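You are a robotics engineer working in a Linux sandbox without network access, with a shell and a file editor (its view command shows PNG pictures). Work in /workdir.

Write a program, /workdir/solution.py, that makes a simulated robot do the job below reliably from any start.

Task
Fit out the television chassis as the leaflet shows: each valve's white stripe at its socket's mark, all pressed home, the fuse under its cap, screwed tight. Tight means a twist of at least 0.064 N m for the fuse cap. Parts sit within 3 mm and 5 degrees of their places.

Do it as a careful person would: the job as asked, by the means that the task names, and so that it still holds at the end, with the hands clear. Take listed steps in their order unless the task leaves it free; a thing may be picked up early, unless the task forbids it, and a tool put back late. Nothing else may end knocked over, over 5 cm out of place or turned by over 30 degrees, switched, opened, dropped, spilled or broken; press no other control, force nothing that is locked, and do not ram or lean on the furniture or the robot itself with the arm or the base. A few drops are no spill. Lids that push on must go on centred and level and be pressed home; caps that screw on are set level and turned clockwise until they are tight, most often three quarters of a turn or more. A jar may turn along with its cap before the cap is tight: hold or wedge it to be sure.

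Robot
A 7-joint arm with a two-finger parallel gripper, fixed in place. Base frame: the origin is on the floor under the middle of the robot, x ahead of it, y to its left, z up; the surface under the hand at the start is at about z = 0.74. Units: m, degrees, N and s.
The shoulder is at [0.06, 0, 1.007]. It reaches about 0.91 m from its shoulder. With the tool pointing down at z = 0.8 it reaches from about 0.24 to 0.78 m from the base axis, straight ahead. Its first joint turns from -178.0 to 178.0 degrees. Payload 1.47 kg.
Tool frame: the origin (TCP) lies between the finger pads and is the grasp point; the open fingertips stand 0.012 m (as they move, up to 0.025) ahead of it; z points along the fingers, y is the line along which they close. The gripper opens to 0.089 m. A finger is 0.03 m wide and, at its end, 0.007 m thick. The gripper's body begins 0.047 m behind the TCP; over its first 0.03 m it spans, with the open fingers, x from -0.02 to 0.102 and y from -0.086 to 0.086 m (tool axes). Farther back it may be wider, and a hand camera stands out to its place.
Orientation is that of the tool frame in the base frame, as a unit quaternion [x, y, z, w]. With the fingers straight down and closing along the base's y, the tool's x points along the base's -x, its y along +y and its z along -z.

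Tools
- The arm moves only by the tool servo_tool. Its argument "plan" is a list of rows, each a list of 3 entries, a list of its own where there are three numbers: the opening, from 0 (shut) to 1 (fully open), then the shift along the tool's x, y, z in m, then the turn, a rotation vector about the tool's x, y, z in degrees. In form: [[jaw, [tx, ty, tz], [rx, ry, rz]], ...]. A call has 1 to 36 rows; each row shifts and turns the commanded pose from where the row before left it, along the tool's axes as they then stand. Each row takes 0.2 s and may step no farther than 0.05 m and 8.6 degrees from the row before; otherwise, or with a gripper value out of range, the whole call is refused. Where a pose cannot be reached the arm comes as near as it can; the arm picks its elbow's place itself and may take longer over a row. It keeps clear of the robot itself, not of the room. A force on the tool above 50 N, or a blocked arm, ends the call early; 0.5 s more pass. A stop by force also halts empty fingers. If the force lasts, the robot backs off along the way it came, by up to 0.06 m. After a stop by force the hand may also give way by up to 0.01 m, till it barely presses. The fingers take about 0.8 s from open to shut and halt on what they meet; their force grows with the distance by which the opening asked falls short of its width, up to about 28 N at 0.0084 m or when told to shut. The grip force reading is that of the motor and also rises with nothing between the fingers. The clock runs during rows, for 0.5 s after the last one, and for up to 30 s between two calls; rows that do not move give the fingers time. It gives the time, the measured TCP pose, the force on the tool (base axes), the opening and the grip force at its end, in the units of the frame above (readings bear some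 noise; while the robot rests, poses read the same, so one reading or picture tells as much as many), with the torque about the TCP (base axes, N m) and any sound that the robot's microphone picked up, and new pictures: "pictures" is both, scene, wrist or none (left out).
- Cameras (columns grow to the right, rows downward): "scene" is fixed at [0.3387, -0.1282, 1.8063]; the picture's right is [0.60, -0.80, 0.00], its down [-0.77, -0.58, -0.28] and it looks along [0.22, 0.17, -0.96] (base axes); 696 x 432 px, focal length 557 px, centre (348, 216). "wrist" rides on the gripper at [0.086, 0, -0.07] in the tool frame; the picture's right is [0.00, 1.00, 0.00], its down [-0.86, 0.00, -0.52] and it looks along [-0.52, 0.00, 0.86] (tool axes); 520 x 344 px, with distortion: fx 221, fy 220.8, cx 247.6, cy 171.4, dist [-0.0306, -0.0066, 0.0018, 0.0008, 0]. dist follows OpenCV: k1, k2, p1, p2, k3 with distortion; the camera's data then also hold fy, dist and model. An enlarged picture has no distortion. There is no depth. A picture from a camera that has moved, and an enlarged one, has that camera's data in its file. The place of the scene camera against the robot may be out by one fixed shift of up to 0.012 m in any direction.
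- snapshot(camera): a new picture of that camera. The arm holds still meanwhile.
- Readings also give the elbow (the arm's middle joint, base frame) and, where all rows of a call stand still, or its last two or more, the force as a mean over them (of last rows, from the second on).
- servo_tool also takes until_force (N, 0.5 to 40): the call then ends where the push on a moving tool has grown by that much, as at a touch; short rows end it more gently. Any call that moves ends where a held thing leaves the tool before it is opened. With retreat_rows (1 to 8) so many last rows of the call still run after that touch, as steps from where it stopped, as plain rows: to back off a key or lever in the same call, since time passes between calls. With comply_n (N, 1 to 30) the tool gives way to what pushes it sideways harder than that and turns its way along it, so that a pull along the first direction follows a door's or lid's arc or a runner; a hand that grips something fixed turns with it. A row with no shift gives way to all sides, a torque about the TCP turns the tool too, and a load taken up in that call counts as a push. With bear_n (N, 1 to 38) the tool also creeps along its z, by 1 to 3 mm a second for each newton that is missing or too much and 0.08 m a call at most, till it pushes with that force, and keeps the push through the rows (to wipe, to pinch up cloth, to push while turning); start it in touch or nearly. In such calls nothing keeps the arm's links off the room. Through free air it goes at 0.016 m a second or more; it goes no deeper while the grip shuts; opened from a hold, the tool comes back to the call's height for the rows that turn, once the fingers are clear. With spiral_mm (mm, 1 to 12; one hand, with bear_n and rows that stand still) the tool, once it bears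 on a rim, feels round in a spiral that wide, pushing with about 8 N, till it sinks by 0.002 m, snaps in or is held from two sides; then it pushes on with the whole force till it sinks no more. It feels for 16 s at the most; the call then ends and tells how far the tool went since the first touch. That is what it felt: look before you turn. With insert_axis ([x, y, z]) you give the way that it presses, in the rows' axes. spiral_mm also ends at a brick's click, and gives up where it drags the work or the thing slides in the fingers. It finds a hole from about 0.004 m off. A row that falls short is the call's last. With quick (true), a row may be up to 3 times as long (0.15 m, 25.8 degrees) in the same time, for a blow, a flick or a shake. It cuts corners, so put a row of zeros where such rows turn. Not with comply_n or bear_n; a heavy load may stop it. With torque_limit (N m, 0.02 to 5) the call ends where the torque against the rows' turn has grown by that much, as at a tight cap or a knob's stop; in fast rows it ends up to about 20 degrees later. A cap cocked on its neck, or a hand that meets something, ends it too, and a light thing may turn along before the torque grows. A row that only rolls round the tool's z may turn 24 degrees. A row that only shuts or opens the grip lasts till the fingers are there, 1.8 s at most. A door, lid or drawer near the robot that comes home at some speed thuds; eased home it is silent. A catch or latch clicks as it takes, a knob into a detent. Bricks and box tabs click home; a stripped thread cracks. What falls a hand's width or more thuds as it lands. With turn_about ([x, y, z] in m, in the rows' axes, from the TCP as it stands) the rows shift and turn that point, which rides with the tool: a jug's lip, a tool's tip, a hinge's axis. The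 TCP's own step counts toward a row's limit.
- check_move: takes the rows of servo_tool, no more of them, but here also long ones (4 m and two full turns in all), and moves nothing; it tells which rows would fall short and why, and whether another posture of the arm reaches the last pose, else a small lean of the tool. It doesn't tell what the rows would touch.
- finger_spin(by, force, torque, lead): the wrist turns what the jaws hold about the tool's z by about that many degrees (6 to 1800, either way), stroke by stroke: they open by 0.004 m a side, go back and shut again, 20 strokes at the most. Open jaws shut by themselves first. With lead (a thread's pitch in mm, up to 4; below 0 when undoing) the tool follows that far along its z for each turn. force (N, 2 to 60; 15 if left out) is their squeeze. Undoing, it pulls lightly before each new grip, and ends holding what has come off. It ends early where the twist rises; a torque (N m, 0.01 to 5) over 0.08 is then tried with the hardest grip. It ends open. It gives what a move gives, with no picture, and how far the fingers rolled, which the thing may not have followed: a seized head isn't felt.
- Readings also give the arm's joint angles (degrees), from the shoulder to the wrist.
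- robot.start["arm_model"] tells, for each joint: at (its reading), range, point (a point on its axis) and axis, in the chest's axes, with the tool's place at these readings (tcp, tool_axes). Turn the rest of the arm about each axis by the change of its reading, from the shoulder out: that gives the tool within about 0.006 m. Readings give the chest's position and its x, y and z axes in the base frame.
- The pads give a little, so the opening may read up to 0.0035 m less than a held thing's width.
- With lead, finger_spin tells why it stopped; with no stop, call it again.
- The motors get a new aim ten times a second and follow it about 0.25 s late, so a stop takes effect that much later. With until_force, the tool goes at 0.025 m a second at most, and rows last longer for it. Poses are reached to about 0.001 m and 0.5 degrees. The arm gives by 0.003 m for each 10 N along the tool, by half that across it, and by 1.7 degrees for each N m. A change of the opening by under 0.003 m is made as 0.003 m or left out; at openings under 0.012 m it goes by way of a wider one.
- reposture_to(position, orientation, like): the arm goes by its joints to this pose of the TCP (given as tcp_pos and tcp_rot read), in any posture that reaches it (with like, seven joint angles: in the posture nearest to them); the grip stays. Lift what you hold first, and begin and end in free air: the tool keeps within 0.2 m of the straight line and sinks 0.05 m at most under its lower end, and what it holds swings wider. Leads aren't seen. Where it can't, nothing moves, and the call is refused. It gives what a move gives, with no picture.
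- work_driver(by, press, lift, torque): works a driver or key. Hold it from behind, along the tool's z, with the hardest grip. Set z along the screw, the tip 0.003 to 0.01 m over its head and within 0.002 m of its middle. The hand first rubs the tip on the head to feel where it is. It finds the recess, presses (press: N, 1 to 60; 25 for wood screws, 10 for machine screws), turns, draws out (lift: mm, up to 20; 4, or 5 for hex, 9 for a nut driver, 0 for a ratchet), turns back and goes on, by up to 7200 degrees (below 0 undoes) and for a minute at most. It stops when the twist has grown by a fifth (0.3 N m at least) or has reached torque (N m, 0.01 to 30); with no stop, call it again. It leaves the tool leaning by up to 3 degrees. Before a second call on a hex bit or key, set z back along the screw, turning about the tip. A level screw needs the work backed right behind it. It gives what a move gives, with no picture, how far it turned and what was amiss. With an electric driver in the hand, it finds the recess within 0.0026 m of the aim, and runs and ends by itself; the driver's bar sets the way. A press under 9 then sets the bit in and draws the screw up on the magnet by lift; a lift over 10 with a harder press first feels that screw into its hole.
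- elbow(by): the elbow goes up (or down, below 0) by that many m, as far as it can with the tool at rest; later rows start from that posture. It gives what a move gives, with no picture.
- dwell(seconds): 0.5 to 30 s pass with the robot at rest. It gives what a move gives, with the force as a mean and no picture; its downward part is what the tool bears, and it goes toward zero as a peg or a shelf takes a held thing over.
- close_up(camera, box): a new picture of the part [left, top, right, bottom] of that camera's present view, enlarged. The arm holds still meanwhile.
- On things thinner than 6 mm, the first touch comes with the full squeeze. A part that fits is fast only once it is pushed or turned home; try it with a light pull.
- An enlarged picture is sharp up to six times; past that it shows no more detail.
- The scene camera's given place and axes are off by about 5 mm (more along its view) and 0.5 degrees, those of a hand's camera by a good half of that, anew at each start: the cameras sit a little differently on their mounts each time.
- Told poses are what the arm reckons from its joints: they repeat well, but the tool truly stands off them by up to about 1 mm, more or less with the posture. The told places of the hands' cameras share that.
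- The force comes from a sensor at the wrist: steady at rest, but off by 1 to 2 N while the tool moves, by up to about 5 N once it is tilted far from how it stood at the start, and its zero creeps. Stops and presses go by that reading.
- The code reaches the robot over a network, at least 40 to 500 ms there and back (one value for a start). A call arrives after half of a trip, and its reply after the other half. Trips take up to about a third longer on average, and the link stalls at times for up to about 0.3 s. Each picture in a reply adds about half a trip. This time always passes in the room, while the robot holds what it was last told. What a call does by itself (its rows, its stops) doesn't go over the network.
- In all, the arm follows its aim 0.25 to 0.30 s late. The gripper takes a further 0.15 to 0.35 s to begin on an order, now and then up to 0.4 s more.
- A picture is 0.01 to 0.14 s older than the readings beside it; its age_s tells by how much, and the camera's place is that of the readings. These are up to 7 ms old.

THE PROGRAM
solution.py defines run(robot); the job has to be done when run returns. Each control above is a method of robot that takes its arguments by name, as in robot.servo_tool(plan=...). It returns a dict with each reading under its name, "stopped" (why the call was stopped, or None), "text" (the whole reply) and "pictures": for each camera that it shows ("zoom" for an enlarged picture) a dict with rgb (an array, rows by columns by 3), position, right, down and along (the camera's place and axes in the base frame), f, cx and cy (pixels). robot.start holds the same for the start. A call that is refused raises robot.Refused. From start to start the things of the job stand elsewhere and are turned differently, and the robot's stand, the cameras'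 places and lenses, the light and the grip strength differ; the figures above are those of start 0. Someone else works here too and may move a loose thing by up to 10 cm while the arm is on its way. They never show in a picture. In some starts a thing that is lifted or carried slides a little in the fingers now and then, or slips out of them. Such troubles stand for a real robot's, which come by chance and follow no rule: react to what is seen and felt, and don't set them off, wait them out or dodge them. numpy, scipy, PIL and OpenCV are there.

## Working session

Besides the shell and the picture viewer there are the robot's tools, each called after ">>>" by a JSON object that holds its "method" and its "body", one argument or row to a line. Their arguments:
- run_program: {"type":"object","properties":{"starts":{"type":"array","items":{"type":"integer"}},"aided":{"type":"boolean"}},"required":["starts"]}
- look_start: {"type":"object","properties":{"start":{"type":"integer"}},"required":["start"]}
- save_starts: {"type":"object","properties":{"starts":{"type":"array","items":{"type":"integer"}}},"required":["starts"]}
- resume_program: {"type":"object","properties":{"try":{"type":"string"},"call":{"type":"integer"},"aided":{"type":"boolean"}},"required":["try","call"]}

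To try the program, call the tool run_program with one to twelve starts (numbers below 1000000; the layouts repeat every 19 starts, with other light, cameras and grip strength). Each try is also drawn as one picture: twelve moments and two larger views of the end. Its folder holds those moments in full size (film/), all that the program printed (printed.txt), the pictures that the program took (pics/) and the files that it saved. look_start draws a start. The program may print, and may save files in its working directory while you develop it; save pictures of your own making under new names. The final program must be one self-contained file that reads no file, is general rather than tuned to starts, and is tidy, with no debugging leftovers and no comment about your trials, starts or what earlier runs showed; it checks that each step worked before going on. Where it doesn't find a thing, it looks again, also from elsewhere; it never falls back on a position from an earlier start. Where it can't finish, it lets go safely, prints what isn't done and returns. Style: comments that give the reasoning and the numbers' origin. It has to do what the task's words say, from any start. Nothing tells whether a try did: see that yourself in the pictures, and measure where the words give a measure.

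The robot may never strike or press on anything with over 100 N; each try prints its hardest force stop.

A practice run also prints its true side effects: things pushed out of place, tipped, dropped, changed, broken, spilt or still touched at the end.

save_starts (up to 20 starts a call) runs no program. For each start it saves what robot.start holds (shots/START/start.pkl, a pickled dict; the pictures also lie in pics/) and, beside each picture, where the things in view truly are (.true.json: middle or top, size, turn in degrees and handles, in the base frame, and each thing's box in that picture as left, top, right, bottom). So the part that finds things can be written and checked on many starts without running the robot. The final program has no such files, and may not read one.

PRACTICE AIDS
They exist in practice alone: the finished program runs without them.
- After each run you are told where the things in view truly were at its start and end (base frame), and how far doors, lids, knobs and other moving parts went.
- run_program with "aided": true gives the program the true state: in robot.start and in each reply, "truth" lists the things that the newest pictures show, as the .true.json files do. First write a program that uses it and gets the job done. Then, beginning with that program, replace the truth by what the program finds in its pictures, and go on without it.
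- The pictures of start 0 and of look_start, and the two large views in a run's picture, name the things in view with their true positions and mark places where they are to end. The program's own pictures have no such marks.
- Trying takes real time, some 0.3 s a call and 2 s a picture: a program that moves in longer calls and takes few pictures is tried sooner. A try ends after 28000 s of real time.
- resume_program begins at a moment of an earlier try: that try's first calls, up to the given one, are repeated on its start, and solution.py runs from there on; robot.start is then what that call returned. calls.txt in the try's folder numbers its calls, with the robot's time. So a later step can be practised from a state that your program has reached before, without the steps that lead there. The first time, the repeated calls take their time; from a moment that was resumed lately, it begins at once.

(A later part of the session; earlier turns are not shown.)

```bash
        for a, b in zip(corners, corners[1:] + corners[:1]):
            self.add_edges(self.between(a, b, 2), unit(b - a), Z, Z, True)
        return self

    def box(self, low, high, colour=None, bevel=0.0, sharp=True):
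        """A box; the outline of a bevelled one lies a little inside its corners."""
        centre, half = np.add(low, high) / 2, np.subtract(high, low) / 2
        for along, u, v in ((X, Y, Z), (Y, Z, X), (Z, X, Y)):
            for a, b in itertools.product((u, -u), (v, -v)):
                middle, reach = centre + (a + b) * (half - 0.2 * bevel), along * (half - bevel)
                self.add_edges(self.between(middle - reach, middle + reach, self.spacing),
                               along, a, b, sharp)
            spots = [self.between(-w * half, w * half, 2 * self.spacing) for w in (u, v)]
            for face in (along, -along) if colour else ():
                self.add_paint(centre + face * half + spots[0][:, None] + spots[1], face,
                               4 * (u @ half) * (v @ half), colour)
        return self.solid(low, high)


def valve(base, radius, shoulder, top):
    """A valve; height 0 is the underside of its base, below which the spigot reaches 12 mm."""
    glass = [(13.5, 21, None, "glass"), (radius, 28, False, "glass")] if radius > 15 else \
        [(radius, 21, None, "glass")]
    return (Shape()
            .lathe((0, 0, None, None), (14.5, 0, True, base), (14.5, 20, True, None),
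                   (13.5, 21, None, None))
            .lathe(*glass, (radius, shoulder, False, "glass"),
                   (0.8 * radius, top - 3.5, False, "glass"), (0.35 * radius, top, False, "glass"),
                   (0, top, None, None))
            .rod(4, -12, 0).rod(14.5, 0, 21).rod(radius, 25 if radius > 15 else 21, top - 3)
            .rod(0.8 * radius, top - 3, top))


def cup(colour, radius, height, chamfer, bore, hole=0):
    """A cap or can, open below, perhaps with a hole in its top."""
    return (Shape(min(4, height / 6))
            .lathe((0, 0, None, "hole"), (bore, 0, True, colour), (radius, 0, True, colour),
                   (radius, height - chamfer, False, colour),
                   (radius - chamfer, height, True, colour), (hole, height, True, None))
            .rod(radius, 0, height))


class Kind:
    """A kind of part.

    span:    heights on its axis between which the fingers may hold it
    width:   what the closed fingers then measure
    mouth:   how far above its home it first meets its seat
    push:    the force that seats it (N): a fifth or more above that at which it snaps in
    """

    def __init__(self, name, shape, count, span, width, mouth, push):
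        self.name, self.shape, self.count, self.push = name, shape, count, push
        self.span, self.width, self.mouth = np.array(span) * MM, width * MM, mouth * MM
        solids = shape.solids
        self.bottom = (solids.poses[:, 2, 3] - solids.half[:, 2]).min()
        self.top = (solids.poses[:, 2, 3] + solids.half[:, 2]).max()
        self.middle = (self.bottom + self.top) / 2 * Z
        self.size = np.hypot((self.top - self.bottom) / 2, solids.half[:, :2].max())


# Sizes are measured in close-ups; heights of seats and snap forces by touch.
TALL = Kind("tall valve", valve("brown", 14.5, 68, 77), 2, (22, 68), 29, 12, 27)
SHORT = Kind("short valve", valve("black", 13.5, 46, 55), 4, (2, 46), 28.5, 12, 27)
FAT = Kind("fat valve", valve("red", 19, 68, 77.5).rod(4, 77, 86).lathe(
    (4, 78, None, "white"), (4, 86, True, "white"), (0, 86, None, None)), 1, (28, 68), 38, 12, 27)
CAN = Kind("screening can", cup("metal", 19, 73, 2, 18, hole=8), 4, (2, 71), 38, 66, 20)
TOP_CAP = Kind("top cap", cup("white", 9, 16, 1.5, 5.4), 1, (0, 14.5), 18, 9.3, 15)
FUSE_CAP = Kind("fuse cap", cup("red", 11, 22, 1.5, 8), 1, (0, 20.5), 22, 15, 3)
KNOB = Kind("knob", Shape(3).lathe(
    (0, 0, None, "hole"), (3.5, 0, True, "cream"), (15, 0, True, "cream"),
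    (15, 8, False, "cream"), (13.5, 15, True, "cream"), (7, 19, True, "gold"),
    (0, 19, None, None)).rod(15, 0, 15).rod(10, 15, 19), 2, (0, 11), 30, 14, 22)
FUSE = Kind("fuse", Shape(2).lathe(
    (0, 0, None, "white"), (3.15, 0, True, "white"), (3.15, 32, True, "white"),
    (0, 32, None, None)).rod(3.15, 0, 32), 1, (0, 32), 6.3, 22, 4)
SELECTOR = Kind("voltage selector", Shape(3).box((-7, -14, 0), (7, 14, 20), "blue", 2, False),
                1, (1.5, 18.5), 28, 10, 22)
for pin in ((0, -8), (0, 8)):
    SELECTOR.shape.rod(2, -10, 0, pin).lathe(
        (0, -10, None, None), (2, -10, False, "gold"), (2, 0, None, None), at=pin)
VALVES = (TALL, FAT, SHORT)
KINDS = (*VALVES, CAN, TOP_CAP, FUSE_CAP, KNOB, FUSE, SELECTOR)

# The chassis's frame: the middle of its top, x toward the back row, so that the marks lie
# toward -x of their sockets. Seats are (x, y, height of the seated part's underside).
SEATS = {
    TALL: [(66, -145, 10.9), (66, -79, 10.9)],
    FAT: [(66, 7, 10.9)],
    SHORT: [(-2, y, 10.9) for y in (-145, -79, -11, 57)],
    CAN: [(-2, y, 0) for y in (-145, -79, -11, 57)],
    TOP_CAP: [(66, 7, 87.8)],
    SELECTOR: [(-66, 57, 10)],
    FUSE: [(-54.7, 132, 0)],
    FUSE_CAP: [(-54.7, 132, 14.3)],
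    KNOB: [(-66, -137, 2.5), (-66, -63, 2.5)],
}
CHASSIS_HEIGHT, MAT_HEIGHT, WOOD_HEIGHT = 38 * MM, 8 * MM, 14 * MM
RACK_HOLES = grid((-95, -31, 33, 97), (-35, 35))


def chassis_shape():
    shape = Shape(12).solid((-95, -167, -38), (95, 167, 0))
    shape.box((35.5, 94, 0), (75, 156.5, 57.3)).solid((20, 96, 0), (91, 143, 50))  # transformer
    shape.spacing = 4
    for kind, colour in ((TALL, "brown"), (FAT, "red"), (SHORT, "black")):
        for x, y, _ in SEATS[kind]:
            shape.rod(16, 0, 11, (x, y)).lathe(
                (16, 0, True, colour), (16, 11, False, colour), (5.5, 11, None, None), at=(x, y))
            shape.label((x - 15, y - 1.5), (x - 11, y + 1.5), 11.5)
            shape.label((x - 27.5, y - 1.5), (x - 20.5, y + 1.5), 0.3)
    x, y, _ = SEATS[SELECTOR][0]
    shape.box((x - 11, y - 18, 0), (x + 11, y + 18, 10))
    shape.ring(2.6, 10, (x, y - 8)).ring(2.6, 10, (x, y + 8))
    at = SEATS[FUSE][0][:2]
    shape.rod(11, 0, 16, at).rod(7.3, 16, 22, at).ring(3.55, 20.8, at).lathe(
        (11, 0, True, "black"), (11, 15.8, False, "black"), (7.3, 15.8, None, None), at=at)
    for x, y, _ in SEATS[KNOB]:
        shape.rod(8, 0, 3, (x, y)).rod(3, 3, 16, (x, y)).lathe(
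            (3, 4, None, None), (3, 14, None, None), at=(x, y))
    for x, y in grid((-88, -40, 32), (-158, -110, -45, 25, 85)):
        shape.add_paint(np.array([x, y, 0]), Z, 800, "chassis")
    return shape


def rack_shape():
    shape = Shape(10).box((-125, -65, -14), (125, 65, 0))
    for hole in RACK_HOLES:
        shape.ring(10.25, 0, hole)
    return shape


CHASSIS, RACK = chassis_shape(), rack_shape()
MAT = Shape(20).box((-135, -360, -8), (135, 360, 0))
BLOCK = Shape(6).box((-50, -23, -14), (50, 23, 0))
TABLE = Shape().solid((-450, -1200, -100), (800, 1200, 0))
# The leaflet is an A3 board. Its frame: the middle of its lower edge, x up along the board.
LEAFLET = Shape(15).box((0, -210, -3), (300, 210, 0)).solid((0, -210, -120), (300, 210, 0))
LEAFLET_SLOPE = 60


class Body:
    """A shape at a pose. For a part, kind is set, and seat once it has been put there."""

    def __init__(self, shape, T, kind=None):
        self.shape, self.T, self.kind = shape, T, kind
        self.seat = None

    @property
    def axis(self):
        return self.T[:3, 2]

    @property
    def middle(self):
        return apply(self.T, self.kind.middle if self.kind else np.zeros(3))[0]

    @property
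    def solids(self):
        return self.shape.solids.placed(self.T)

    def flipped(self):
        """The same part with its ends exchanged."""
        return part_at(self.kind, self.T @ pose(turn(Y, 180), 2 * self.kind.middle))


def part_at(kind, T):
    return Body(kind.shape, T, kind)


def solids_of(bodies):
    return Solids.join([TABLE.solids.only([])] + [body.solids for body in bodies])


E
cat > src/30_vision.py <<'E'
# ---------------------------------------------------------------------------------------------
# Seeing: pictures, and shapes fitted to them
# ---------------------------------------------------------------------------------------------

class Optics:
    """What all pictures share: the error of the camera's mount (a shift and a rotation vector
    in the camera's axes), the hue of the chassis's grey, and the table's hue against that."""

    def __init__(self):
        self.mount = np.zeros(6)
        self.grey = np.zeros(2)
        self.colours = np.array(list(COLOURS.values()))


class View:
    """An enlarged (and so undistorted) wrist picture; in_front holds the hand's own solids."""

    def __init__(self, picture, optics, in_front=None):
        self.optics, self.in_front = optics, in_front
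        self.rgb = np.asarray(picture["rgb"])
        self.size = np.array(self.rgb.shape[1::-1])
        self.f = picture["f"]
        self.centre = np.array([picture["cx"], picture["cy"]]) - 0.5  # pixel centres are whole
        self.told_eye = np.array(picture["position"])
        self.told_axes = np.array([picture["right"], picture["down"], picture["along"]])
        self.contrast = self.shares = None
        self.remount()

    def remount(self):
        self.eye = self.told_eye + self.optics.mount[:3] @ self.told_axes
        self.axes = rotation(self.optics.mount[3:]).T @ self.told_axes

    def project(self, points):
        local = (points - self.eye) @ self.axes.T
        return self.centre + self.f * local[..., :2] / np.maximum(local[..., 2:], MM)

    def on_plane(self, pixels, height):
        ray = np.c_[(pixels - self.centre) / self.f, np.ones(len(pixels))] @ self.axes
        return self.eye + ray * (height - self.eye[2]) / np.minimum(ray[:, 2:], -0.01)

    def shows(self, points, border=3):
        pixels = self.project(points)
        return ((pixels > border) & (pixels < self.size - border)).all(-1)

    def sample(self, image, pixels):
        """Values of an image of this view's size at pixels (rows, columns, 2)."""
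        return cv2.remap(image, pixels.astype(np.float32), None, cv2.INTER_LINEAR,
                         borderMode=cv2.BORDER_REPLICATE)

    def gradients(self):
        """Products gxx, gxy, gyy of the log colour's gradient, in units of a weak edge: three
        times the grain, or 2 % a pixel. The offset of 20 keeps dark grain from counting."""
        if self.contrast is None:
            image = np.log(cv2.GaussianBlur(self.rgb.astype(np.float32), (0, 0), 0.9) + 20)
            gx, gy = (cv2.Sobel(image, -1, *order, scale=1 / 8) for order in ((1, 0), (0, 1)))
            products = np.dstack([dot(gx, gx), dot(gx, gy), dot(gy, gy)])
            grain = np.median(products[::4, ::4, 0] + products[::4, ::4, 2])
            self.contrast = products / np.float32(max(9 * grain, 0.02 ** 2))
        return self.contrast

    def hues(self):
        """log(red / green), log(blue / green) and log brightness, at half the resolution."""
        small = cv2.resize(self.rgb.astype(np.float32), None, fx=0.5, fy=0.5,
                           interpolation=cv2.INTER_AREA)
        r, g, b = np.moveaxis(np.log(cv2.GaussianBlur(small, (0, 0), 0.6) + 4), -1, 0)
        grey = self.optics.grey
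        return np.dstack([r - g - grey[0], b - g - grey[1], (r + g + b) / 3]).astype(np.float32)

    def features(self):
        """The hues, with brightness taken against the light that falls on the ground nearby."""
        hues = self.hues()
        light = weight = 0
        for mean, spread in self.optics.colours[:GROUNDS].astype(np.float32):
            off = (hues[..., :2] - mean[:2]) / spread[:2]
            match = np.exp(-dot(off, off) / 4) + np.float32(1e-4)
            light, weight = light + match * (hues[..., 2] - mean[2]), weight + match
        blur = 0.1 * self.f / 2 / 4  # a tenth of a radian: some 3 cm on the bench
        both = cv2.resize(np.dstack([light, weight]), None, fx=0.25, fy=0.25,
                          interpolation=cv2.INTER_AREA)
        both = cv2.resize(cv2.GaussianBlur(both, (0, 0), blur), hues.shape[1::-1])
        hues[..., 2] -= both[..., 0] / both[..., 1]
        return hues

    def colour_shares(self):
        """For each pixel and colour, its odds (0 to 255) against the ground colours."""
        if self.shares is None:
            features = self.features()
            likely = []
            for mean, spread in self.optics.colours.astype(np.float32):
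                off = (features - mean) / spread
                likely.append((1 + dot(off, off) / 6) ** -4.5 / spread.prod())  # Student's t
            likely = np.dstack(likely)
            rivals = likely[..., :GROUNDS].sum(-1, keepdims=True) + 8  # 8: any other colour
            rivals = rivals + likely * (np.arange(len(COLOURS)) >= GROUNDS)
            self.shares = (255 * likely / rivals).astype(np.uint8)
        return self.shares

    def cells(self, points):
        """Row and column of points in the half-resolution images."""
        pixels = ((self.project(points) + 0.5) / 2).astype(int)
        pixels = np.clip(pixels, 0, self.size // 2 - 1)
        return pixels[..., 1], pixels[..., 0]

    def colour_at(self, points, colour):
        return self.colour_shares()[(*self.cells(points), colour)] / 255

    def sees(self, points, solids):
        """Which points lie in the picture with nothing in front of them."""
        seen = self.shows(points)
        if seen.any():
            if self.in_front is not None:
                solids = Solids.join([solids, self.in_front])
            centre = points[seen].mean(0)
            radius = norm(points[seen] - centre).max() + 0.02
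            solids = solids.near(np.linspace(centre, self.eye, 12), radius)
            seen[seen] = ~solids.hide(points[seen], self.eye)
        return seen


def visible_edges(body, view, solids):
    """Indices of the body's edge points that the view shows."""
    edges = body.shape.edges
    rays = unit(apply(inverse(body.T), view.eye) - edges[:, :3])
    first, second = dot(rays, edges[:, 6:9]), dot(rays, edges[:, 9:12])
    drawn = np.where(edges[:, 12] > 0, np.maximum(first, second) > 0.1, first * second < 0)
    chosen = np.flatnonzero(drawn & (np.abs(dot(rays, edges[:, 3:6])) < 0.95))
    return chosen[view.sees(apply(body.T, edges[chosen, :3]), solids)]


def match_edges(body, view, chosen, spread):
    """Search the picture across each edge point for an edge that runs the same way.

    Returns the points, the directions searched, the offsets found along them and their
    support (0 to 1). Edges near the expected place count more, by a bell of that spread.
    """
    edges = body.shape.edges[chosen]
    points = apply(body.T, edges[:, :3])
    tangents = edges[:, 3:6] @ body.T[:3, :3].T
    across = unit(cross(points - view.eye, tangents))
    pixels = view.project(points)
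    normal = unit(view.project(points + 0.1 * MM * tangents) - pixels)[:, ::-1] * [-1, 1]
    scale = dot(view.project(points + 0.1 * MM * across) - pixels, normal) / (0.1 * MM)
    spread = np.maximum(spread * np.abs(scale), 0.7)[:, None]  # now in pixels
    reach = int(min(2.5 * spread.max() + 2, 45))
    steps = np.arange(-reach, reach + 1.0)
    g = view.sample(view.gradients(), pixels[:, None] + steps[:, None] * normal[:, None])
    nx, ny = normal[:, :1], normal[:, 1:]
    power = np.maximum(g[..., 0] * nx * nx + 2 * g[..., 1] * nx * ny + g[..., 2] * ny * ny, 0)
    strength = np.sqrt(power)
    aligned = np.maximum(power - 3 * (g[..., 0] + g[..., 2] - power), 0)[:, 1:-1]
    before, here, after = strength[:, :-2], strength[:, 1:-1], strength[:, 2:]
    peak = (here > before) & (here >= after)
    where = steps[1:-1] + peak * (after - before) / np.maximum(4 * here - 2 * (before + after), 1e-6)
    weight = peak * aligned / (aligned + 1) * np.exp(-0.5 * (where / spread) ** 2)
    pull = weight * np.sqrt(here)  # between two edges, lean toward the stronger
    offsets = dot(pull, where) / (pull.sum(1) + 1e-9) / scale
    return points, across, offsets, weight.max(1)


def fit(body, views, others, spreads, free=None, with_mount=False):
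    """Move the body till its edges lie on those of the pictures, from coarse to fine (mm).

    free: rows (move, spin) that span the motions allowed; all six if left out.
    with_mount: also correct the camera's mount, which needs views from all round.
    """
    free = np.eye(6) if free is None else np.array(free, float)
    count = len(free) + 6 * with_mount
    arm = max(0.015, body.shape.solids.half.max())
    damping = 0.3 * np.r_[free ** 2 @ np.repeat([1, arm ** 2], 3), np.repeat([0.3, 0.01], 3)]
    for step, spread in enumerate(spreads):
        if step % 3 == 0:
            solids = Solids.join([others, body.solids])
            chosen = [visible_edges(body, view, solids) for view in views]
        normal, pull = np.diag(damping[:count]), np.zeros(count)
        for view, indices in zip(views, chosen):
            if len(indices):
                points, across, offsets, weights = match_edges(body, view, indices, spread * MM)
                J = np.c_[across, cross(points - body.middle, across)] @ free.T
                if with_mount:
                    J = np.c_[J, -across @ view.axes.T,
                              -cross(points - view.eye, across) @ view.axes.T]
                normal += (J.T * weights) @ J
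                pull += (J.T * weights) @ offsets
        # Soft matches pull only part of the way, so each step is lengthened.
        change = 1.4 * np.linalg.solve(normal, pull)
        motion = change[:len(free)] @ free
        body.T = nudge(body.T, motion[:3], motion[3:], body.middle)
        if with_mount:
            views[0].optics.mount += change[-6:]
            for view in views:
                view.remount()
    return body


def edge_support(body, views, others, spread=0.5):
    """The support of every edge point that the views show."""
    solids = Solids.join([others, body.solids])
    found = [match_edges(body, view, chosen, spread * MM)[3] for view in views
             for chosen in [visible_edges(body, view, solids)] if len(chosen)]
    return np.concatenate(found) if found else np.zeros(1)


def colour_match(shape, poses, views, solids=None):
    """For each pose, the share of the shape's picture that has the right colour. With solids,
    for one pose only, hidden patches are left out."""
    paint = shape.paint
    colours = paint[:, 7].astype(int)
    centres = apply(poses, paint[:, :3].mean(0))[:, 0]
    total, area = np.zeros(len(poses)), np.full(len(poses), 1e-9)
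    for view in views:
        shown = np.flatnonzero(view.shows(centres, 10))
        for some in np.array_split(shown, len(shown) // 2000 + 1) if len(shown) else ():
            points = apply(poses[some], paint[:, :3])
            toward = (unit(view.eye - centres[some])[:, None] @ poses[some, :3, :3])[:, 0]
            weights = np.maximum(toward @ paint[:, 3:6].T, 0) ** 1.5 * paint[:, 6]
            weights *= view.shows(points) if solids is None else view.sees(points[0], solids)
            total[some] += dot(weights, view.colour_at(points, colours))
            area[some] += weights.sum(1)
    return total / area


def mosaic(views, points, colours, solids=None):
    """How far each point looks like one of the colours, as a mean over the views."""
    total, count = np.zeros(len(points)), np.full(len(points), 1e-9)
    for view in views:
        shown = view.shows(points) if solids is None else view.sees(points, solids)
        cells = view.cells(points[shown])
        total[shown] += view.colour_shares()[cells][:, colours].max(1) / 255
        count[shown] += 1
    return total / count


E
cat > src/40_bench.py <<'E'
# ---------------------------------------------------------------------------------------------
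# The model of the bench, and how its things are found in pictures
# ---------------------------------------------------------------------------------------------

COARSE = (4, 3, 3, 2, 2, 1.5, 1, 1, 0.7, 0.5)  # search widths (mm) from a guess some 5 mm off
FINE = (1.5, 1, 1, 0.7, 0.5, 0.4, 0.3, 0.3)
FLAT = np.eye(6)[[0, 1, 5]]  # motions of a thing that stays on its level
LEVEL = np.eye(6)[[0, 1, 2, 5]]


def rest_turns(kind):
    """Orientations that a loose part may have: on either end, lying, or propped up."""
    turns = [np.eye(3), turn(Y, 180)]
    for tilt, step in ((90, 15), (28, 45), (62, 45)):
        turns += [turn(Z, a) @ turn(Y, tilt) for a in range(0, 360, step)]
    if kind is SELECTOR:  # the only part that is not round
        turns += [turn(Z, a) for a in range(20, 180, 20)]
        turns += [turn(Z, a) @ turn(Y, 180) for a in range(20, 180, 20)]
        turns += [turn(Z, a) @ turn(X, 90) for a in range(0, 360, 20)]
    return np.array(turns)


def lowest(kind, R):
    """How far the part reaches below its middle in the orientations R."""
    solids = kind.shape.solids
    up = R[..., 2, None, :]
    lean = np.hypot(up[..., 0], up[..., 1])
    across = np.where(solids.round, solids.half[:, 0] * lean,
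                      dot(np.abs(up[..., :2]), solids.half[:, :2]))
    along = dot(up, kind.middle - solids.poses[:, :3, 3]) + np.abs(up[..., 2]) * solids.half[:, 2]
    return (across + along).max(-1)


def overlap(a, b):
    """Whether two parts claim the same room: the core of one lies inside the other."""
    def inside(one, other):
        core = np.linspace(one.kind.bottom + 4 * MM, one.kind.top - 4 * MM, 9)[:, None] * Z
        return other.solids.distances(apply(one.T, core)).min() < -1.5 * MM
    return norm(a.middle - b.middle) < a.kind.size + b.kind.size and (inside(a, b) or inside(b, a))


class Bench:
    """Where everything is believed to be."""

    def __init__(self):
        self.optics = Optics()
        self.chassis = self.table = self.mat = self.rack = self.block = self.leaflet = None
        self.parts = []

    @property
    def fixtures(self):
        things = self.table, self.mat, self.rack, self.block, self.chassis, self.leaflet
        return [thing for thing in things if thing]

    def solids(self, *without):
        return solids_of(body for body in self.fixtures + self.parts if body not in without)

    def seat_pose(self, kind, number):
        return self.chassis.T @ shift(np.array(SEATS[kind][number]) * MM)

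    def move_chassis(self, T):
        """Give the chassis a new pose; what is seated on it goes along."""
        for part in self.parts:
            if part.seat is not None:
                part.T = T @ inverse(self.chassis.T) @ part.T
        self.chassis.T = T

    def spot_chassis(self, view, heights):
        """The chassis's pose from one picture, or None. Every red spot is tried as the red
        socket at every turn; colours count against the grey between the sockets."""
        hues = view.hues()
        paint = CHASSIS.paint[CHASSIS.paint[:, 5] > 0.9]
        colours = paint[:, 7].astype(int)
        plain = colours == COLOUR_NAMES.index("chassis")
        mean, spread = self.optics.colours[colours].transpose(1, 0, 2)
        red = cv2.blur(hues[..., 0] + hues[..., 1], (3, 3))
        rows, columns = np.nonzero(red > max(np.median(red) + 0.4, red.max() - 0.6))
        pixels = 2 * np.c_[columns, rows][::len(rows) // 150 + 1] + 0.5
        socket = np.array(SEATS[FAT][0]) * MM
        turns = turn(Z, np.arange(0, 360, 2.0))[:, None]
        best, best_score = None, 0.45
        for height in heights if len(pixels) else ():
            poses = (pose(turns, view.on_plane(pixels, height + socket[2])) @ shift(-socket))
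            poses = poses.reshape(-1, 4, 4)
            seen = hues[view.cells(apply(poses, paint[:, :3]))]
            off = (seen - seen[:, plain].mean(1, keepdims=True) - mean) / spread
            scores = (1 / (1 + dot(off, off) / 12)) @ (paint[:, 6] / paint[:, 6].sum())
            if scores.max() > best_score:
                best, best_score = poses[scores.argmax()], scores.max()
        return best

    def calibrate(self, views):
        """Fit the chassis and the camera's mount together, then take the grey's hue.
        Returns the mean support of the chassis's edges."""
        nothing = solids_of([])
        fit(self.chassis, views, nothing, (8, 6, 6), LEVEL)
        fit(self.chassis, views, nothing, (6, 5) + COARSE + FINE, LEVEL, with_mount=True)
        plain = CHASSIS.paint[CHASSIS.paint[:, 7] == COLOUR_NAMES.index("chassis"), :3]
        points = apply(self.chassis.T, plain)
        hues = np.concatenate([view.hues()[view.cells(points[view.shows(points)])]
                               for view in views])
        self.optics.grey += np.median(hues[:, :2], axis=0)
        top = self.chassis.T[2, 3] - CHASSIS_HEIGHT - MAT_HEIGHT
        self.table = Body(TABLE, shift([0.6, 0, top]))
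        return edge_support(self.chassis, views, nothing).mean()

    def area(self, step, centre=None, radius=None):
        """A grid of table points: round a place, or all that lie near enough to the chassis."""
        if centre is None:
            centre, half = self.chassis.middle, np.array([0.36, 0.62])
        else:
            half = np.array([radius, radius])
        xy = centre[:2] + grid(*(np.arange(-h, h, step) for h in half))
        return np.c_[xy, np.full(len(xy), self.table.T[2, 3])]

    def find_slab(self, views, shape, colour, height):
        """The mat, rack or block: the patch of its colour whose outline has the right size."""
        points = self.area(4 * MM) + height * Z
        mask = mosaic(views, points, [COLOUR_NAMES.index(colour)]) > 0.55
        mask = mask.reshape(len(np.unique(points[:, 0])), -1).astype(np.uint8)
        mask = cv2.morphologyEx(mask, cv2.MORPH_OPEN, np.ones((2, 2)))
        count, labels = cv2.connectedComponents(cv2.dilate(mask, np.ones((5, 5))))
        size = 2 * shape.solids.half[0, :2]
        best, best_error = None, 0.05
        for label in range(1, count):
            patch = points[((labels == label) & (mask > 0)).ravel(), :2].astype(np.float32)
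            centre, sides, yaw = cv2.minAreaRect(patch)
            for found, quarter in ((sides, 0), (sides[::-1], 90)):
                if norm(size - found) < best_error:
                    best_error = norm(size - found)
                    yaw_near_chassis = azimuth(self.chassis.T[:3, 0])
                    yaw_near_chassis += wrap(2 * (yaw + quarter - yaw_near_chassis)) / 2
                    best = pose(turn(Z, yaw_near_chassis), [*centre, points[0, 2]])
        if best is None:
            return None
        body = fit(Body(shape, best), views, self.solids(), (8, 6) + COARSE, FLAT)
        return body if edge_support(body, views, self.solids(), 1).mean() > 0.3 else None

    def find_leaflet(self, views):
        """The leaflet: paper just inside its lower corners and edge, no paper outside them."""
        inside = np.r_[grid([0.006], np.linspace(-0.2, 0.2, 9), [0]),
                       grid((0.04, 0.08, 0.12), (-0.204, 0.204), [0])]
        outside = inside + np.r_[np.tile([-0.016, 0, 0], (9, 1)), inside[9:] * Y * 0.08]
        places = self.area(8 * MM) + 4 * MM * Z
        places = places[apply(inverse(self.mat.T), places)[:, 0] > 0.1]
        paper = [COLOUR_NAMES.index("paper")]
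        places = places[mosaic(views, places + 0.01 * (X + Z), paper) > 0.4]
        yaws = azimuth(self.mat.T[:3, 0]) + np.arange(-12, 13, 2.0)
        poses = pose(turn(Z, yaws)[:, None] @ turn(Y, -LEAFLET_SLOPE), places).reshape(-1, 4, 4)
        if not len(poses):
            return None
        inner, outer = (mosaic(views, apply(poses, probes).reshape(-1, 3), paper)
                        for probes in (inside, outside))
        scores = (inner - outer).reshape(len(poses), -1).mean(1)
        body = fit(Body(LEAFLET, poses[scores.argmax()]), views, self.solids(), (6,) + COARSE, FLAT)
        return body if scores.max() > 0.3 else None

    def find_fixtures(self, views):
        """Fill in the fixtures that are still missing; True if all are then known."""
        self.mat = self.mat or self.find_slab(views, MAT, "mat", MAT_HEIGHT)
        height = MAT_HEIGHT + WOOD_HEIGHT
        self.rack = self.rack or self.find_slab(views, RACK, "wood", height)
        self.block = self.block or self.find_slab(views, BLOCK, "wood", height)
        if self.mat:
            self.leaflet = self.leaflet or self.find_leaflet(views)
        return len(self.fixtures) == 6

    def guesses(self, kind, views, centre, radius):
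        """The likeliest poses of a kind by colour alone, each in another place or turn."""
        places = self.area(np.clip(kind.width / 7, 2 * MM, 4 * MM), centre, radius)
        ground = self.mat.solids.top(places, places[:, 2])
        raised = solids_of([self.rack, self.block, self.chassis]).top(places, ground)
        places = np.r_[np.c_[places[:, :2], ground], np.c_[places[:, :2], raised][raised > ground]]
        turns = rest_turns(kind)
        drops = np.round(lowest(kind, turns) / (4 * MM)) * 4 * MM
        colours = [c for c in np.unique(kind.shape.paint[:, 7]).astype(int)
                   if COLOUR_NAMES[c] != "hole"]
        taken = self.solids(self.rack, self.block) if kind is FUSE else self.solids()
        poses = [np.zeros((0, 4, 4))]
        for drop in np.unique(drops):
            middles = places + drop * Z
            middles = middles[mosaic(views, middles, colours) > 0.55]
            if len(middles):
                middles = middles[taken.distances(middles).min(0) > MM]
                middles = middles[mosaic(views, middles, colours, self.leaflet.solids) > 0.55]
                poses.append((pose(turns[drops == drop, None], middles)
                              @ shift(-kind.middle)).reshape(-1, 4, 4))
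        poses = np.concatenate(poses)
        scores = colour_match(kind.shape, poses, views)
        middles = apply(poses, kind.middle)[:, 0]
        while len(poses) and scores.max() > 0.4:
            best = scores.argmax()
            yield part_at(kind, poses[best])
            similar = (norm(middles - middles[best]) < 0.5 * kind.size + 2 * MM) & \
                (np.abs(poses[:, :3, 2] @ poses[best, :3, 2]) > 0.8)
            scores[similar] = 0

    def rate(self, part, views, others):
        """How well a part explains the pictures, from 0 to 1: edges and colours both count."""
        solids = Solids.join([others, part.solids])
        return np.sqrt(edge_support(part, views, others).mean()
                       * colour_match(part.shape, part.T[None], views, solids)[0])

    def settle_ends(self, part, views, others, spreads):
        """Fit a part both ways round; return the better fit and by how much it is better."""
        both = [fit(one, views, others, spreads) for one in (part.flipped(), part)]
        if part.kind in VALVES or part.kind is SELECTOR:  # their ends differ in colour
            votes = [100 * self.rate(one, views, others) for one in both]
        else:  # only the rings of bores and holes tell
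            votes = [(edge_support(one, views, others) - 0.5).sum() for one in both]
        return both[int(votes[1] >= votes[0])], abs(votes[1] - votes[0])

    def missing(self, kind):
        return kind.count - sum(part.kind is kind for part in self.parts)

    def find_parts(self, views, centre=None, radius=None):
        """Search the views for the parts that are missing. Large kinds come first, so that a
        piece of a large part is not taken for a small one."""
        for kinds in ((FAT, TALL, SHORT, CAN), (SELECTOR, KNOB, FUSE_CAP), (TOP_CAP,), (FUSE,)):
            others, rated = self.solids(), []
            for kind in (kind for kind in kinds if self.missing(kind)):
                guesses = self.guesses(kind, views, centre, radius)
                for part in itertools.islice(guesses, 6 + 3 * self.missing(kind)):
                    near = sorted((view for view in views if view.shows(part.middle, 15)),
                                  key=lambda view: norm(view.eye - part.middle) / view.f)[:5]
                    fit(part, near, others, COARSE[::2])
                    if len(near) > 1 and self.rate(part, near, others) > 0.3:
                        part, _ = self.settle_ends(part, near, others, COARSE[3:])
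                        rated.append((self.rate(part, near, others), part))
            for rating, part in sorted(rated, key=lambda entry: -entry[0]):
                part.rating = rating
                if (rating > 0.45 and self.missing(part.kind)
                        and not any(overlap(part, other) for other in self.parts)):
                    self.parts.append(part)
            self.debug = getattr(self, 'debug', []) + rated
        return not any(self.missing(kind) for kind in KINDS)


E
cat > build.sh <<'E'
#!/bin/sh
cd /workdir; cat src/*.py > dev/sol.py
E
chmod +x build.sh; ./build.sh
cat > dev/tv.py <<'E'
import sys,time,glob,pickle; sys.path.insert(0,'dev')
from sol import *
from data import load
from PIL import Image
np.set_printoptions(suppress=True,linewidth=170,precision=2)
NAME={'tall valve':TALL,'short valve':SHORT,'fat valve':FAT,'screening can':CAN,'valve top cap':TOP_CAP,'fuse cap':FUSE_CAP,'round knob':KNOB,'cartridge fuse':FUSE,'voltage selector':SELECTOR}
def draw(view,bodies,solids,scale=1):
    im=cv2.resize((255*(view.rgb/255.)**.75).astype(np.uint8),None,fx=scale,fy=scale,interpolation=cv2.INTER_CUBIC)
    for b in bodies:
        ch=visible_edges(b,view,solids)
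        if not len(ch): continue
        P,N,o,w=match_edges(b,view,ch,.5*MM)
        for uv,ww in zip(view.project(P),w):
            cv2.circle(im,tuple(np.round(((uv+.5)*scale-.5)*16).astype(int).tolist()),12,(int(255*(1-ww)),int(255*ww),60),-1,cv2.LINE_AA,4)
    return im
def sheet(ims,cols,out='dev/m.png'):
    h=max(i.shape[0] for i in ims);w=max(i.shape[1] for i in ims)
    W=np.zeros((h*((len(ims)+cols-1)//cols),w*cols,3),np.uint8)
    for k,i in enumerate(ims): W[k//cols*h:k//cols*h+i.shape[0],k%cols*w:k%cols*w+i.shape[1]]=i
    Image.fromarray(W).save(out)
def setup(run,v=True):
    P,T=load(run); b=Bench(); t=time.time()
    V=lambda tag:[View(p,b.optics) for p in P if p['tag']==tag]
    Tc=b.spot_chassis(V('high')[0],(.766,.786,.806))
    b.chassis=Body(CHASSIS,Tc); t1=time.time()-t; cal=V('cal'); s=b.calibrate(cal)
    e,o=pickle.load(open(run+'/cal.pkl','rb'))
    if v: print(run[5:],'spot',Tc[:3,3]*1e3-[566,78,786]-T['o']@np.eye(3)*1e3,'%.1f'%azimuth(Tc[:3,0]),'fit',b.chassis.T[:3,3]*1e3-[566,78,786]-o*1e3,'%.2f'%azimuth(b.chassis.T[:3,0]),'sup %.2f'%s,'mount',(b.optics.mount[:3]-e[:3])*1e3,np.degrees(b.optics.mount[3:]-e[3:]),b.optics.grey,'%.1f %.1f'%(t1,time.time()-t))
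    return b,V,T,cal
RUNS=sorted(glob.glob('runs/00[78]*'))
if __name__=='__main__':
    for run in RUNS: b,V,T,cal=setup(run)
    sheet([draw(v,[b.chassis],b.solids(),1.5) for v in cal[:4]],2)
E
python3 dev/tv.py
```

```text
007_start0 spot [  3.05  -6.08 -20.  ] 2.0 fit [0.3  0.2  0.74] -0.54 sup 0.71 mount [-0.32 -0.03  0.88] [0.01 0.03 0.17] [-0.02 -0.11] 0.5 0.8
007_start3 spot [  0.63   2.23 -20.  ] 2.0 fit [-0.3   0.14  0.57] -0.03 sup 0.74 mount [-0.2   0.99  1.49] [ 0.26 -0.05  0.33] [ 0.05 -0.17] 0.5 0.7
008_start12 spot [  4.78   1.04 -20.  ] 2.0 fit [-0.88 -0.11  1.07] 0.41 sup 0.61 mount [-0.78  1.87  1.  ] [ 0.43 -0.01  0.66] [ 0.   -0.15] 0.5 0.7
008_start14 spot [ 2.17 -7.47  0.  ] 2.0 fit [-0.18  0.1   0.65] 0.05 sup 0.77 mount [-0.32  0.55  1.35] [0.17 0.06 0.05] [ 0.01 -0.09] 0.4 0.6
008_start2 spot [  2.71  -5.45 -20.  ] 0.0 fit [0.06 0.23 0.7 ] -0.46 sup 0.66 mount [-0.79  0.8   1.12] [0.21 0.09 0.34] [-0.   -0.08] 0.4 0.6
008_start7 spot [  2.89  -1.97 -20.  ] 2.0 fit [-0.02  0.13  0.72] -0.09 sup 0.72 mount [-0.53  0.5   1.16] [0.14 0.11 0.06] [-0.02 -0.1 ] 0.3 0.5
008_start8 spot [  7.36 -11.02 -20.  ] 0.0 fit [-0.58 -0.07  0.66] 0.65 sup 0.73 mount [-0.65  0.69  1.27] [ 0.18  0.18 -0.1 ] [ 0.05 -0.16] 0.3 0.5
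008_start9 spot [ -0.3   -2.88 -20.  ] 2.0 fit [0.1  0.15 0.49] -0.20 sup 0.76 mount [-0.02  0.31  1.36] [ 0.11 -0.01  0.06] [ 0.02 -0.05] 0.6 0.8
```

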